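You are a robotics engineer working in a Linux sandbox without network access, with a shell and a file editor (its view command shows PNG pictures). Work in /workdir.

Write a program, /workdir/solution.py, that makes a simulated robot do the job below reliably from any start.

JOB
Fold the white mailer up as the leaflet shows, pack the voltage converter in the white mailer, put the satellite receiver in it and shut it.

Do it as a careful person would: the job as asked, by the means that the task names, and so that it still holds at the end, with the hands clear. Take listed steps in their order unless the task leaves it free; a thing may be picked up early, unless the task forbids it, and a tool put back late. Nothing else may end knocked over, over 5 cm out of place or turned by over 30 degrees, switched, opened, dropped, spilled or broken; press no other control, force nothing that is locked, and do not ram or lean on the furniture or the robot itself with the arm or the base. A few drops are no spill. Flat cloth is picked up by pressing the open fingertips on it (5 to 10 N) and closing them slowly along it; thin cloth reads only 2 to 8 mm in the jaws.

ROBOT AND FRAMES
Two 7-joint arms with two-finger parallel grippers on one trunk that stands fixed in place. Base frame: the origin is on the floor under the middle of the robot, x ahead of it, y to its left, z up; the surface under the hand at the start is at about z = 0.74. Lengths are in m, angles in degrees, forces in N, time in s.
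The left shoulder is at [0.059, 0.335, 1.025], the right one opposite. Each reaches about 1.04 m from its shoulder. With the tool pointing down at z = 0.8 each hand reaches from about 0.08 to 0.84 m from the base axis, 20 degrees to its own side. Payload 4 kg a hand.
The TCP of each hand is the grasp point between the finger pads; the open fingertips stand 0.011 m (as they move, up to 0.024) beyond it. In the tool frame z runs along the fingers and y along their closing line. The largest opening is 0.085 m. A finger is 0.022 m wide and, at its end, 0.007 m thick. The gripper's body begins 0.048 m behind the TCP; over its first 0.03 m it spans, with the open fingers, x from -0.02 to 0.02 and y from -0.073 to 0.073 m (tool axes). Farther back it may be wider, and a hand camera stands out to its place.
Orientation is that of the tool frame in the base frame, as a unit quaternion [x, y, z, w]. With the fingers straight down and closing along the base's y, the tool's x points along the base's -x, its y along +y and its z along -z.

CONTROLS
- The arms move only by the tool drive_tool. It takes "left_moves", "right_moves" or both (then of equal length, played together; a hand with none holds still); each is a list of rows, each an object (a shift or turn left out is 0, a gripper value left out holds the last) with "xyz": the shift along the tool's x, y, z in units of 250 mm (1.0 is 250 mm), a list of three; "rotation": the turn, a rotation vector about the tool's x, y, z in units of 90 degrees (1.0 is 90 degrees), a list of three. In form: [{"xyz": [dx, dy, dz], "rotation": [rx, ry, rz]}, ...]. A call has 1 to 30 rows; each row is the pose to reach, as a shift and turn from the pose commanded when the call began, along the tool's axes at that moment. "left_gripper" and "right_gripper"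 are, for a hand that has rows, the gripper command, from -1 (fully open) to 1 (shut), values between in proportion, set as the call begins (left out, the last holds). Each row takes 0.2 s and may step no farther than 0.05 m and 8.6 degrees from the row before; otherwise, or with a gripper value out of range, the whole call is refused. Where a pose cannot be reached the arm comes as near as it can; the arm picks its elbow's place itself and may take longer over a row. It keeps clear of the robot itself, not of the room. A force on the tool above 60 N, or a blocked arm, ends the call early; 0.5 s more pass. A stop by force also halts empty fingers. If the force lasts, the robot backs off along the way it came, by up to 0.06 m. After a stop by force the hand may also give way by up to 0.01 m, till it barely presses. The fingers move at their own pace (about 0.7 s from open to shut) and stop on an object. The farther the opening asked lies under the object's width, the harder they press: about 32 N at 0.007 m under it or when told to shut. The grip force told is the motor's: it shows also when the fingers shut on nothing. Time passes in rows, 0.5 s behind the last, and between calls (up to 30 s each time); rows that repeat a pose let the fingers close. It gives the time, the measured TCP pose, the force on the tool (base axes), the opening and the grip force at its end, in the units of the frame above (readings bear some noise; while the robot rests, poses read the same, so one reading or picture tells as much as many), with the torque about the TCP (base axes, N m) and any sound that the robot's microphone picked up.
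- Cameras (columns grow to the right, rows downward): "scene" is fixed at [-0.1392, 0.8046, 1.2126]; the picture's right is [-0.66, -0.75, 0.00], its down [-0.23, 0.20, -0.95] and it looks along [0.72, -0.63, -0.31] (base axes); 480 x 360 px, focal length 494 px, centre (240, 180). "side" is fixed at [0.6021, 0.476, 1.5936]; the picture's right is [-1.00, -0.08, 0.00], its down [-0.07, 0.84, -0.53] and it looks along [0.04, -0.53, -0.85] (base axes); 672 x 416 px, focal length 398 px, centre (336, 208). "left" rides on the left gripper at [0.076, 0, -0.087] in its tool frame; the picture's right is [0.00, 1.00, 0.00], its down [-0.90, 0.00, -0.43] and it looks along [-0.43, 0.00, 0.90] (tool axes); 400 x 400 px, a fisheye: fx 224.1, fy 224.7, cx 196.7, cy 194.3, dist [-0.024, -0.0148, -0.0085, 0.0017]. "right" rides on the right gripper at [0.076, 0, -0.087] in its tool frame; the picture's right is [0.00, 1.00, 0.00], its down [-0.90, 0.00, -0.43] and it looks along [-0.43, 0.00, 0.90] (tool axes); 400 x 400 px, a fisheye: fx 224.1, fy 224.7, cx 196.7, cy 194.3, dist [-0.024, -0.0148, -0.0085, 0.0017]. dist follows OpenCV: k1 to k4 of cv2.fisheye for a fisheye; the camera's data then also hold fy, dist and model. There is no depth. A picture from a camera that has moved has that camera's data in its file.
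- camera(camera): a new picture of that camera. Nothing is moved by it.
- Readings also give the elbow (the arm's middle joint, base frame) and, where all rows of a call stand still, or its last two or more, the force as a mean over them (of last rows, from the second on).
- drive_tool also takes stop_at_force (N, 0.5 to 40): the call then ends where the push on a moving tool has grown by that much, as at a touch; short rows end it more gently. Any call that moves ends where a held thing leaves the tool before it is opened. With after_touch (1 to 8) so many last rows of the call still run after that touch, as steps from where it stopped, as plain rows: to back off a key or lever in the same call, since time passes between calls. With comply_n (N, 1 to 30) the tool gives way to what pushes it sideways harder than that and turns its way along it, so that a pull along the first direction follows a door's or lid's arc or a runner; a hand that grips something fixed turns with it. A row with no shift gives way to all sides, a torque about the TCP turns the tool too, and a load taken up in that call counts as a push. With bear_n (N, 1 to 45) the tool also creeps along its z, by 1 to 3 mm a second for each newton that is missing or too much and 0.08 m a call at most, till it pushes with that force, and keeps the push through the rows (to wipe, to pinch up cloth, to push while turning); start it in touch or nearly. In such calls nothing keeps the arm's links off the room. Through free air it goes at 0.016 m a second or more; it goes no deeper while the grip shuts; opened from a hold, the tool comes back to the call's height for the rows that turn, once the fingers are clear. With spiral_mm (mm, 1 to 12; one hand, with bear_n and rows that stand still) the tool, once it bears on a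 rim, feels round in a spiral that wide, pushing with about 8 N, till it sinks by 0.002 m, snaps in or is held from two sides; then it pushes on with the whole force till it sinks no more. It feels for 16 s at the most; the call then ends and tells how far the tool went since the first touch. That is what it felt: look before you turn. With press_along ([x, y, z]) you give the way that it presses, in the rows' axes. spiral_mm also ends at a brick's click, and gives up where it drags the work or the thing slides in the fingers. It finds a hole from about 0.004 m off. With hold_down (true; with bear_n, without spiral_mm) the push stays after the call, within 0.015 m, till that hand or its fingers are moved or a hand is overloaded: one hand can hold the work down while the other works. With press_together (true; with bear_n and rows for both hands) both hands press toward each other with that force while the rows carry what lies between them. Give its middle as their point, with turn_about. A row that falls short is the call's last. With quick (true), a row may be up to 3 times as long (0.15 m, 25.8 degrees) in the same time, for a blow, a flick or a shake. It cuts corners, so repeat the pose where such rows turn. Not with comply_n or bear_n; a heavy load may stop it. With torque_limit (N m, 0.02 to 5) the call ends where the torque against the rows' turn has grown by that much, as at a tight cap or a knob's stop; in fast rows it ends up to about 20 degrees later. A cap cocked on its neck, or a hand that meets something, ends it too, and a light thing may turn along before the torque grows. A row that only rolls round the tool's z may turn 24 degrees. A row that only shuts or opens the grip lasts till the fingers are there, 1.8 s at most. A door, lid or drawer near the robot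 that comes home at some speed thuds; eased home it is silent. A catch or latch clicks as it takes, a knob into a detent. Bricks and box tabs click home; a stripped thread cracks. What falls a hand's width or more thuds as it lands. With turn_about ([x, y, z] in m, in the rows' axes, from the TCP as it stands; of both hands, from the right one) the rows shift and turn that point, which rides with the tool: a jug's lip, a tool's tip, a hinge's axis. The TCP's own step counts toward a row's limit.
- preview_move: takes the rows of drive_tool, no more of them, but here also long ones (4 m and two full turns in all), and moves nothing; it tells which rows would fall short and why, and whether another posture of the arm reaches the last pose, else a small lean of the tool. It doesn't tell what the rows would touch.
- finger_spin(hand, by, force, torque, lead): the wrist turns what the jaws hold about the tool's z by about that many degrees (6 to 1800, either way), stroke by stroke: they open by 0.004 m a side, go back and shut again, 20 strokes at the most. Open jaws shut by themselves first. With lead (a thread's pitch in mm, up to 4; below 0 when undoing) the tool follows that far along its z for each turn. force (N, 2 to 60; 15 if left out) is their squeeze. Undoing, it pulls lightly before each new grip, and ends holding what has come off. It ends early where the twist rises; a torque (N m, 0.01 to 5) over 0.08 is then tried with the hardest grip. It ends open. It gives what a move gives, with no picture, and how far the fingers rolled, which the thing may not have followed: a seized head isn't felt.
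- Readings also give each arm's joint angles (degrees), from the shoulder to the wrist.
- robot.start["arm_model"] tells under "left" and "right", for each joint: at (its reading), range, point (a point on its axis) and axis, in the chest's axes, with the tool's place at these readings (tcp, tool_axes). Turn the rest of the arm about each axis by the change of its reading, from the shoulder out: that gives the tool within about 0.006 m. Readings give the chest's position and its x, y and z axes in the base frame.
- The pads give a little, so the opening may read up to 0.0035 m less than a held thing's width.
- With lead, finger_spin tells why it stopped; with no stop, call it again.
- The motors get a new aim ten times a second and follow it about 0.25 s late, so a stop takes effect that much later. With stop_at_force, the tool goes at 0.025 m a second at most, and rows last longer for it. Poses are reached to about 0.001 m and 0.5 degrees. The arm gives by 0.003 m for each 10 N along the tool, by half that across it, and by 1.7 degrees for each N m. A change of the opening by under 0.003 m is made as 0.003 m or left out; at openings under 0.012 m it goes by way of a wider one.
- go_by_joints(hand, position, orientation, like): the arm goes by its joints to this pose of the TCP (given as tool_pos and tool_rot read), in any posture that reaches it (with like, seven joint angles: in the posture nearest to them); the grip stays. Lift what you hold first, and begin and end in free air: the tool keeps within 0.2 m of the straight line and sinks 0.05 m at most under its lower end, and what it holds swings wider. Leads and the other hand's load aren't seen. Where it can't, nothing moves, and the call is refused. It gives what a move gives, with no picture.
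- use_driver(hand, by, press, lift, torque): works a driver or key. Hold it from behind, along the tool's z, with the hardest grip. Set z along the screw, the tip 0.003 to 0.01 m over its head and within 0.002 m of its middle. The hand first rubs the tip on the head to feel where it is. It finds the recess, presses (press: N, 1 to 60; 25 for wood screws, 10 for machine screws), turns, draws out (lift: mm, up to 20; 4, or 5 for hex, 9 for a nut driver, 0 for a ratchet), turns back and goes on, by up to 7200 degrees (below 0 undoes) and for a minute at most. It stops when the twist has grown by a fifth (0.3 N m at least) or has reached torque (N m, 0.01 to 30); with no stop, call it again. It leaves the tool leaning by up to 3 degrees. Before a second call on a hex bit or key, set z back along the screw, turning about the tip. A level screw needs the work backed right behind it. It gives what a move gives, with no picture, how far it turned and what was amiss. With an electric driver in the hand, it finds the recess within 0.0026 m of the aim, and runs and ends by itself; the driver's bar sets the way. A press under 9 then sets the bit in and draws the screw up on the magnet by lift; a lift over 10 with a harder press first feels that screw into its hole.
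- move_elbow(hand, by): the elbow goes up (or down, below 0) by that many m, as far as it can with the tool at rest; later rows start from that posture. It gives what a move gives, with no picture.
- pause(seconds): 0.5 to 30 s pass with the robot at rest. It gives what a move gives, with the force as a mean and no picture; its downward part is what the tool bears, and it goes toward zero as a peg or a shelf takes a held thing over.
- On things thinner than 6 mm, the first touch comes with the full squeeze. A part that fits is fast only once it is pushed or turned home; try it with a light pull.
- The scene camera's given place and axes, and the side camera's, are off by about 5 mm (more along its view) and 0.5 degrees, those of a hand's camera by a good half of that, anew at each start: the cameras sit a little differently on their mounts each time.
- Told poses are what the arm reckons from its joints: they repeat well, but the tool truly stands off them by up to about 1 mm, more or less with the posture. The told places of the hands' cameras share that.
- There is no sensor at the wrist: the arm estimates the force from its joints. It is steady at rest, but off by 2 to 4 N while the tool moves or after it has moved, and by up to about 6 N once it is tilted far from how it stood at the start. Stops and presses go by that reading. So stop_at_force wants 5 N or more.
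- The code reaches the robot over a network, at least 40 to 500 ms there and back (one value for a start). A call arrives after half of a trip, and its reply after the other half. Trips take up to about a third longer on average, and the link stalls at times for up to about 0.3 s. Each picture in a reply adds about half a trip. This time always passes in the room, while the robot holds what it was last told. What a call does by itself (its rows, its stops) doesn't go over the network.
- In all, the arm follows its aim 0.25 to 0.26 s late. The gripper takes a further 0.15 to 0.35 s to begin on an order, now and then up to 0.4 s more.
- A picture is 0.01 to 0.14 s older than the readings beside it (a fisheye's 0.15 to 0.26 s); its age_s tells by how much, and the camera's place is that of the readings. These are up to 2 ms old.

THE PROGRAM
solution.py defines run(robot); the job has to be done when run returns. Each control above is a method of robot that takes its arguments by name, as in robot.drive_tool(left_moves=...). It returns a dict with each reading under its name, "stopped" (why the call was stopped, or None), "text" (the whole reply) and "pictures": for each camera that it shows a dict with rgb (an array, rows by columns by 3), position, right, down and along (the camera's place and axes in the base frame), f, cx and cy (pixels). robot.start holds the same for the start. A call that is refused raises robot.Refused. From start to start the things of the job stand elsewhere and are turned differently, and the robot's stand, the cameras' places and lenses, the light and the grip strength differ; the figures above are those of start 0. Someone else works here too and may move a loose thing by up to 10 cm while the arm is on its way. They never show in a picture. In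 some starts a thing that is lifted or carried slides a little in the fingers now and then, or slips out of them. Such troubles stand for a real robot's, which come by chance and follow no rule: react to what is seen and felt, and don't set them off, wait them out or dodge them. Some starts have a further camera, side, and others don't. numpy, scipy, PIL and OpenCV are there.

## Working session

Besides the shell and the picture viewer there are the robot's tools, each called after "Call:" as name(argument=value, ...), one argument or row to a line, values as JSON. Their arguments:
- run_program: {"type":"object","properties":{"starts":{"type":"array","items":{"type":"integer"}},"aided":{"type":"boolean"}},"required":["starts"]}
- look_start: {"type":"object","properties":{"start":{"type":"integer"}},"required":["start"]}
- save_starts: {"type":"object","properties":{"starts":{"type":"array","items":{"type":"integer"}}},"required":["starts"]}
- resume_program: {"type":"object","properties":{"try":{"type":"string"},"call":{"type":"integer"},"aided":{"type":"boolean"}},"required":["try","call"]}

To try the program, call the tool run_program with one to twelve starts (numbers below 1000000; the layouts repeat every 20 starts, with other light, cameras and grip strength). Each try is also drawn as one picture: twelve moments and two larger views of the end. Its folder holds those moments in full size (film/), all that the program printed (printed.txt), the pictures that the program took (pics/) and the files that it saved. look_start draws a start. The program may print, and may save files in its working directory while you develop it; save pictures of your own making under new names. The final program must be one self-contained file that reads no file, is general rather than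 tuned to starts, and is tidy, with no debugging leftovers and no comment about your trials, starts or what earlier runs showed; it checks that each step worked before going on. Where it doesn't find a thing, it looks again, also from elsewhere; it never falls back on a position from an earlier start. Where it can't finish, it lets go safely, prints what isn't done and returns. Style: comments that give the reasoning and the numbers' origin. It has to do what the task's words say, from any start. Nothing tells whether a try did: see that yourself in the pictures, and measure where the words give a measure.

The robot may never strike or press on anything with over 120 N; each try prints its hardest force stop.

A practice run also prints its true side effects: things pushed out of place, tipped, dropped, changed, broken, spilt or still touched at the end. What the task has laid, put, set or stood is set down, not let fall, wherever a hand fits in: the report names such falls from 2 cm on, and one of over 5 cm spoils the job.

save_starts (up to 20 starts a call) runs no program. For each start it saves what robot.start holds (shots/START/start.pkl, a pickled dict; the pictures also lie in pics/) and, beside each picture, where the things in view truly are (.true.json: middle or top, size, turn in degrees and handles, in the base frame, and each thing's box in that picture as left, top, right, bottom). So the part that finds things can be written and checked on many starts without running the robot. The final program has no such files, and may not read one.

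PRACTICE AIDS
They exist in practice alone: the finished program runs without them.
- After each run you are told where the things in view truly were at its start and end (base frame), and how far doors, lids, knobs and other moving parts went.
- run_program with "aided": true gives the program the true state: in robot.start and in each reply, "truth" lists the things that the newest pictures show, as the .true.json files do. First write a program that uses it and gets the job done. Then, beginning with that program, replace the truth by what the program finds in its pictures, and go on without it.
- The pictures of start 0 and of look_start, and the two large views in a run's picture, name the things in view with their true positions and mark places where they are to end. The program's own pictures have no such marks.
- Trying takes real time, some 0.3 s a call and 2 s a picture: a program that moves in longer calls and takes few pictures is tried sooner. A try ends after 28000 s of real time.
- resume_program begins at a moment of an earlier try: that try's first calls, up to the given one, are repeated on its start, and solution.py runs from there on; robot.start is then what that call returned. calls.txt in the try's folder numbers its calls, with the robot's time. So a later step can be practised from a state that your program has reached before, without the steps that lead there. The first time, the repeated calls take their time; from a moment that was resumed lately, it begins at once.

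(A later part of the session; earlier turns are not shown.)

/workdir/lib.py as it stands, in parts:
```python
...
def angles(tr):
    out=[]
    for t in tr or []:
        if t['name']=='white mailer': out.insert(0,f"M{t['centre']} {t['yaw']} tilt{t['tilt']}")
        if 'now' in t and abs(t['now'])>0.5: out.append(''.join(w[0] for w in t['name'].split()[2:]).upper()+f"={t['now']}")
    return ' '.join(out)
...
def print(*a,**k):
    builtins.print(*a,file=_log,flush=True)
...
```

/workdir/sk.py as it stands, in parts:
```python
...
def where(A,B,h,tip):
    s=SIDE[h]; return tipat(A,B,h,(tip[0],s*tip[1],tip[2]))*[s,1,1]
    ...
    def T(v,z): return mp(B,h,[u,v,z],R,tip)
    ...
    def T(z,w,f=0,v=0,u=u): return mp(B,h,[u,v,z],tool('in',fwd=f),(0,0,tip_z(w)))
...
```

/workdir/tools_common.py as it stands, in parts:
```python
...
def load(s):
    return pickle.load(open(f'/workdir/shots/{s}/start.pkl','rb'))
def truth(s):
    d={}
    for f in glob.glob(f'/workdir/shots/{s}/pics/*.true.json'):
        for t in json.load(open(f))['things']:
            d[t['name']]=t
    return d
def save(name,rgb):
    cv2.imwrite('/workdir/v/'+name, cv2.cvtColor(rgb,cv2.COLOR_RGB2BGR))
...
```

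```bash
mkdir -p /workdir/src && cd /workdir/src && cat > a_geo.py <<'E'
import cv2
import numpy as np
from scipy.optimize import least_squares
from scipy.spatial.transform import Rotation

TABLE = 0.74
X, Y, Z = np.eye(3)


def sind(a):
    return np.sin(np.radians(a))


def cosd(a):
    return np.cos(np.radians(a))


def unit(v):
    return v / np.linalg.norm(v, axis=-1, keepdims=True)


def rot(axis, degrees):
    return Rotation.from_rotvec(np.asarray(axis) * np.radians(degrees)).as_matrix()


def turn_between(a, b):
    """The turn from orientation a to b, as a rotation vector in a's axes."""
    return Rotation.from_matrix(a.T @ b).as_rotvec()


def wrap(degrees, period=360):
    return (degrees + period / 2) % period - period / 2


class Place:
    """Where a thing lies on the table. Its own axes are u, v, z, in mm; at yaw -90
    u points to the robot's right and v away from it."""

    def __init__(self, x, y, yaw):
        self.x, self.y, self.yaw = x, y, yaw
        self.origin = np.array([x, y, TABLE])
        self.axes = rot(Z, yaw)

    def base(self, q):
        return self.origin + np.asarray(q, float) @ self.axes.T / 1000

    def local(self, p):
        return (p - self.origin) @ self.axes * 1000

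    def shifted(self, u, v, turn=0):
        return Place(*self.base([u, v, 0])[:2], self.yaw + turn)

    def toward(self, other, part):
        x, y, _ = self.origin + (other.origin - self.origin) * part
        return Place(x, y, self.yaw + wrap(other.yaw - self.yaw) * part)

    def near(self, other, mm, degrees):
        return (np.linalg.norm(self.local(other.origin)) < mm
                and abs(wrap(self.yaw - other.yaw)) < degrees)


CARD = 3.0


def panel_table():
    """name: (parent, a point on the hinge, the hinge's axis, outline), on the flat blank."""
    def both_sides(half):
        return half + [(-u, v) for u, v in reversed(half)]

    panels = {
        'floor': (None, (0, 0), X, both_sides([(93.4, -54), (93.4, 54)])),
        'front': ('floor', (0, -54), -X, both_sides([(5, -106), (12, -114.5), (90, -114.5), (90, -54)])),
        'back': ('floor', (0, 54), X, both_sides([(90, 54), (90, 115)])),
        'lid': ('back', (0, 115), X, both_sides([(82, 115), (82, 219.5)])),
        'flap': ('lid', (0, 219.5), X, both_sides([(77, 219.5), (77, 255), (71, 268), (58, 274)])),
    }
    for side, s in (('right', 1), ('left', -1)):
        ear = [(90, 57), (139, 57), (139, 97), (115, 112), (90, 112)]
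        for name, parent, outline in (
                ('outer', 'floor', [(93.4, -54), (154.3, -54), (154.3, 54), (93.4, 54)]),
                ('top', side + ' outer', [(154.3, -52), (161, -52), (161, 52), (154.3, 52)]),
                ('inner', side + ' top', [(161, -51), (219, -48), (219, 48), (161, 51)]),
                ('front ear', 'front', [(u, -v) for u, v in ear]),
                ('back ear', 'back', ear),
                ('wing', 'lid', [(82, 117), (95, 120), (110, 130), (123, 144), (134, 160), (134, 194), (82, 212)])):
            panels[f'{side} {name}'] = (parent, (s * outline[0][0], 0), -s * Y, [(s * u, v) for u, v in outline])
    return panels


PANELS = panel_table()


def folded(angles):
    """name: (corners, normal) of each panel's middle plane, with the hinges at these angles."""
    frames, shape = {None: (np.eye(3), np.zeros(3))}, {}
    for name, (parent, point, axis, outline) in PANELS.items():
        R0, t0 = frames[parent]
        R, hinge = rot(axis, angles.get(name, 0)), np.array([*point, CARD / 2])
        R, t = frames[name] = R0 @ R, R0 @ (hinge - R @ hinge) + t0
        shape[name] = np.c_[outline, np.full(len(outline), CARD / 2)] @ R.T + t, R[:, 2]
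    return shape
E
cat > b_vis.py <<'E'


def tint(rgb):
    """Blue against red: low on the wood, whether lit or shaded, and high on white or grey."""
    return np.log((rgb[..., 2] + 4) / (rgb[..., 0] + 4))


def grid(half, cell):
    """Points (u, v, 0) of a square top view; u grows with the column and v with the row."""
    u, v = np.meshgrid(*[np.arange(-half, half + cell / 2, cell)] * 2)
    return np.stack([u, v, 0 * u], -1)


class View:
    """One picture of a hand's fisheye camera."""

    def __init__(self, picture, mount, hand=None):
        self.picture, self.hand = picture, hand
        self.rgb = np.asarray(picture['rgb'], np.float32)
        self.eye, self.axes = self.camera(mount)

    def camera(self, mount):
        """The camera's place, given its mount's error: a shift (mm) and a turn (degrees) in its own axes."""
        axes = Rotation.from_matrix(np.array([self.picture[k] for k in ('right', 'down', 'along')]).T)
        return (self.picture['position'] + axes.apply(mount[:3] / 1000),
                (axes * Rotation.from_rotvec(np.radians(mount[3:]))).as_matrix())

    def rays(self, points):
        return unit((points - self.eye) @ self.axes)

    def colours(self, points):
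        """What the picture shows at a 2D array of points (base frame); black where it has nothing."""
        p, d = self.picture, self.rays(points)
        off = np.arccos(np.clip(d[..., 2], -1, 1))
        bent = off * (1 + sum(k * off ** (2 * i + 2) for i, k in enumerate(p['dist'])))
        scale = np.where(off < np.radians(56), bent / np.maximum(np.sin(off), 1e-9), 1e3)
        return cv2.remap(self.rgb, np.float32(p['cx'] + p['f'] * d[..., 0] * scale),
                         np.float32(p['cy'] + p['fy'] * d[..., 1] * scale), cv2.INTER_LINEAR)

    def onto(self, points, z=TABLE):
        """Where the lines of sight through these points meet the level z."""
        d = points - self.eye
        return self.eye + d * (z - self.eye[2]) / np.minimum(d[..., 2:], -0.01)

    def gauge(self, place):
        """Takes the wood's tint and brightness from around a place."""
        rgb = self.colours(place.base(grid(330, 10))).reshape(-1, 3)
        rgb = rgb[rgb[:, 0] > 0.4 * np.percentile(rgb[:, 0], 90)]
        self.wood = np.percentile(tint(rgb), 25)
        self.bright = np.median(rgb[tint(rgb) < self.wood + 0.1, 0])

    def kinds(self, rgb):
        """1 for white, -1 for wood, 0 for what is too dark to tell."""
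        return np.where(tint(rgb) > self.wood + 0.28, 1, -1) * (rgb[..., 0] > 0.4 * self.bright)


def shadows(view, place, shape):
    """Each panel's outline as the camera sees it against the table, in the place's axes."""
    return {name: place.local(view.onto(place.base(corners)))[:, :2] for name, (corners, _) in shape.items()}


def stencil(outlines, half, cell):
    mask = np.zeros((int(2 * half / cell) + 1,) * 2, np.uint8)
    for outline in outlines:
        cv2.fillPoly(mask, [np.int32(np.round((np.clip(outline, -5000, 5000) + half) / cell * 16))], 1, shift=4)
    return mask


def rough_place(view, guess, shape, reach, turns):
    """Slides the mailer's silhouette over the top view: white inside it, wood in a band around it."""
    cell, half = 5, 300
    best = (-1, guess)
    for turn in turns:
        place = guess.shifted(0, 0, turn)
        inside = stencil(shadows(view, place, shape).values(), half, cell)
        band = cv2.dilate(inside, np.ones((9, 9), np.uint8)) - inside
        seen = view.kinds(view.colours(place.base(grid(half + reach, cell))))
        match = cv2.matchTemplate(np.float32(seen), np.float32(inside / inside.sum() - band / band.sum()), cv2.TM_CCORR)
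        _, score, _, (column, row) = cv2.minMaxLoc(match)
        if score > best[0]:
            best = score, place.shifted(column * cell - reach, row * cell - reach)
    return best[1]


def find_edges(view, place, shape, reach):
    """Looks across the silhouette every 4 mm, up to reach mm either way, for the step from card to
    wood. Gives each step's ray and the edge it belongs to, and how many spots were looked at."""
    outlines = shadows(view, place, shape)
    half = 400
    mask = stencil(outlines.values(), half, 1)
    spots, normals, edges, names = [], [], [], []
    for name, outline in outlines.items():
        corners, face = shape[name]
        sense = np.sign(cv2.contourArea(np.float32(outline), True))
        for i in range(len(outline)):
            a, b = outline[i - 1], outline[i]
            length = np.linalg.norm(b - a)
            for s in np.arange(3, min(length, 500) - 2, 4):
                spots.append(a + (b - a) * s / length)
                normals.append(sense * np.array([b[1] - a[1], a[0] - b[0]]) / length)
                edges.append((corners[i - 1], corners[i], face) if sense > 0 else (corners[i], corners[i - 1], face))
                names.append(name)
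    spots, normals, edges, names = map(np.array, (spots, normals, edges, names))
    outer = np.abs(spots).max(1) < half - 12
    for gap in (2, 5, 8):
        column, row = np.clip(np.round(spots + gap * normals + half), 0, 2 * half).astype(int).T
        outer &= mask[row, column] == 0
    spots, normals, edges, names = spots[outer], normals[outer], edges[outer], names[outer]

    offsets = np.arange(-reach - 6, reach + 6.1, 0.5)
    across = spots[:, None] + offsets[:, None] * normals[:, None]
    rgb = view.colours(place.base(np.concatenate([across, 0 * across[..., :1]], -1)))
    means = cv2.blur(rgb, (7, 1))
    inside, outside = means[:, :-18], means[:, 18:]
    usable = (view.kinds(inside) != 0) & (view.kinds(outside) == -1)
    white = cv2.blur(np.clip((tint(rgb) - view.wood - 0.1) / 0.3, 0, 1), (9, 1))
    steps = (white[:, 4:-14] * 0 + white[:, 5:-13] - white[:, 13:-5]) * usable
    rows, best = np.arange(len(spots)), steps.argmax(1)
    inside, outside = inside[rows, best], outside[rows, best]
    found = (steps[rows, best] > 0.35) & (tint(inside) - tint(outside) > 0.2)
    # Blue beyond the wood's share of it is nil on the wood and mixes linearly across the blurred edge.
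    share = outside[:, 2] / np.maximum(outside[:, 0], 1)
    window = rgb[rows[:, None], best[:, None] + np.arange(2, 17)]
    level = (window[..., 2] - share[:, None] * window[..., 0]) / np.maximum(inside[:, 2] - share * inside[:, 0], 1)[:, None]
    at = offsets[best + 2] + 0.5 * (np.clip(2 * level - 0.5, 0, 1).sum(1) - 0.5)
    points = spots + at[:, None] * normals
    rays = view.rays(place.base(np.c_[points, 0 * at]))
    return rays[found], edges[found], len(spots)


def misses(eye, axes, place, rays, edges):
    """By how many mm each ray passes outside its edge, the card's thickness allowed for."""
    eye, rays = place.local(eye), rays @ axes.T @ place.axes
    a, b, face = edges[:, 0] - eye, edges[:, 1] - eye, edges[:, 2]
    across = unit(np.cross(a, b))
    distance = np.linalg.norm(np.cross(a, unit(b - a)), axis=1) / np.maximum(np.linalg.norm(np.cross(rays, unit(b - a)), axis=1), 0.2)
    return distance * (across * rays).sum(1) - CARD / 2 * np.abs((across * face).sum(1))
E
cd /workdir && cat > t18.py <<'E'
from tools_common import *
import time
exec(open('src/a_geo.py').read()+open('src/b_vis.py').read())
shape=folded({})
acc=[]
for s in range(20):
    st=load(s); m=truth(s)['white mailer']; T=Place(*m['centre'][:2],m['yaw'])
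    t0=time.time()
    v=View(st['pictures']['left'],np.zeros(6)); G=Place(0.5,0.07,-90); v.gauge(G)
    P=rough_place(v,G,shape,250,range(-180,180,6))
    for reach in (14,6,3):
        rays,edges,n=find_edges(v,P,shape,reach)
        r=least_squares(lambda x:misses(v.eye,v.axes,P.shifted(*x[:3]),rays,edges)-x[3],np.zeros(4),loss='soft_l1',f_scale=0.7)
        P=P.shifted(*r.x[:3])
    a=np.round(T.local(P.origin)[:2],1),round(P.yaw-T.yaw,2),n,len(rays),round(r.x[3],2),round(np.median(abs(r.fun)),2)
    mount=np.zeros(6)
    for k in range(2):
        v=View(st['pictures']['left'],mount); v.gauge(P); rays,edges,n=find_edges(v,P,shape,4)
        r=least_squares(lambda x:np.r_[misses(*v.camera(x[4:]),P.shifted(*x[:3]),rays,edges)-x[3],x[4:7]/3,x[7:]/0.3],np.r_[np.zeros(4),mount],loss='soft_l1',f_scale=0.7)
        P=P.shifted(*r.x[:3]); mount=r.x[4:]
    print(s,*a,'|',np.round(r.x[3:],2),round(np.median(abs(r.fun)),2),round(time.time()-t0,1))
    v=View(st['pictures']['left'],mount); v.gauge(P)
    g=grid(290,0.5); g[...,2]=1.5
    rgb=v.colours(P.base(g)); f=np.clip((rgb[...,2]-np.exp(v.wood+0.05)*rgb[...,0]),0,None); f/=np.median(f[500:660,500:660])
    acc.append(np.where(v.kinds(rgb)!=0,f,np.nan))
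A=np.nanmedian(acc,0); A=np.nan_to_num(A); np.save('v/blank.npy',A)
A2=(A+A[:,::-1])/2
im=cv2.cvtColor(np.uint8(np.clip(A2,0,1.2)*200),cv2.COLOR_GRAY2RGB); im=cv2.resize(im,None,fx=2,fy=2,interpolation=cv2.INTER_LINEAR)
for c,_ in shape.values(): cv2.polylines(im,[np.int32(((c[:,:2]+290)*4+0.5)*16)],True,(255,0,0),1,cv2.LINE_AA,4)
save('blank.png',im[(290-125)*4:(290+284)*4,(290-5)*4:(290+230)*4].transpose(1,0,2).copy())
E
python t18.py 2>&1 | grep -v Warn
```

```text
  A=np.nanmedian(acc,0); A=np.nan_to_num(A); np.save('v/blank.npy',A)
0 [1.9 2.7] 0.41 375 328 -0.51 0.39 | [-0.11 -0.    0.77 -2.21  0.15  0.16  0.06] 0.29 0.7
1 [-4.4 -1.6] -0.05 375 336 0.94 0.5 | [-0.25 -0.   -1.08  7.35 -0.5  -0.29 -0.09] 0.32 0.6
2 [-1.   1.9] -0.06 373 333 0.67 0.43 | [ 0.05  0.   -0.57  1.38  0.04  0.14  0.06] 0.3 0.6
3 [-1.  0.] 0.18 372 308 -0.04 0.31 | [-0.02  0.   -0.01  0.03 -0.06  0.04  0.02] 0.31 0.5
4 [5.3 1.4] 0.35 375 372 0.56 0.38 | [ 0.02  0.   -0.77  2.14 -0.36  0.01  0.  ] 0.3 0.5
5 [0.7 0. ] -0.33 375 311 1.82 0.46 | [ 0.24  0.   -0.96  3.77  0.2   0.25  0.08] 0.29 0.6
6 [-0.7 -4. ] 0.14 374 362 0.93 0.39 | [ 0.01 -0.   -0.97  3.94 -0.25  0.09  0.04] 0.28 0.5
7 [ 1.3 -5. ] 0.34 373 369 0.21 0.36 | [-0.09  0.   -0.45  1.04 -0.28  0.19  0.07] 0.31 0.5
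8 [-3.5  1.2] 0.41 375 347 -0.32 0.4 | [-0.16 -0.   -0.3   0.64 -0.13 -0.23 -0.08] 0.36 0.5
9 [ 0.7 -4.4] 0.19 375 323 0.99 0.48 | [-0.56  0.   -1.01  4.47 -0.01  0.11  0.05] 0.32 0.6
10 [ 2.8 -3.8] 0.1 375 351 1.16 0.45 | [ 0.16  0.   -0.91  3.1  -0.2   0.12  0.05] 0.3 0.5
11 [-0.8 -4.6] -0.02 372 372 -1.03 0.57 | [ 0.28  0.    0.92 -3.21 -0.02 -0.27 -0.09] 0.28 0.6
12 [ 3.7 -1.5] -0.1 374 362 0.54 0.49 | [-0.14  0.   -0.73  1.99 -0.46  0.68  0.11] 0.39 0.5
13 [-2.7  5.4] -0.42 375 303 -1.0 0.62 | [ 0.17  0.    0.93 -3.42 -0.33  0.1   0.04] 0.34 0.5
14 [7.  0.4] -0.19 375 341 1.48 0.46 | [ 0.31 -0.   -0.99  4.19 -0.25 -0.01 -0.01] 0.3 0.5
15 [ 3.8 -1.4] 0.07 375 338 0.46 0.37 | [ 0.32  0.   -0.35  0.78 -0.06  0.2   0.07] 0.34 0.5
16 [ 4.1 -0.8] 0.32 375 280 0.11 0.42 | [-0.39  0.   -0.94  3.46 -0.5   0.03  0.01] 0.3 0.5
17 [ 3.1 -0.1] 0.01 375 343 0.03 0.31 | [-0.06  0.   -0.76  2.11 -0.43 -0.07 -0.03] 0.28 0.5
18 [ 6.9 -1.7] 0.31 373 258 2.75 0.76 | [-0.12 -0.   -1.11 11.8  -0.06  0.    0.  ] 0.28 0.5
19 [1.2 0.9] -0.31 375 331 1.38 0.51 | [-0.14  0.   -1.04  5.33  0.02 -0.28 -0.09] 0.33 0.5
```

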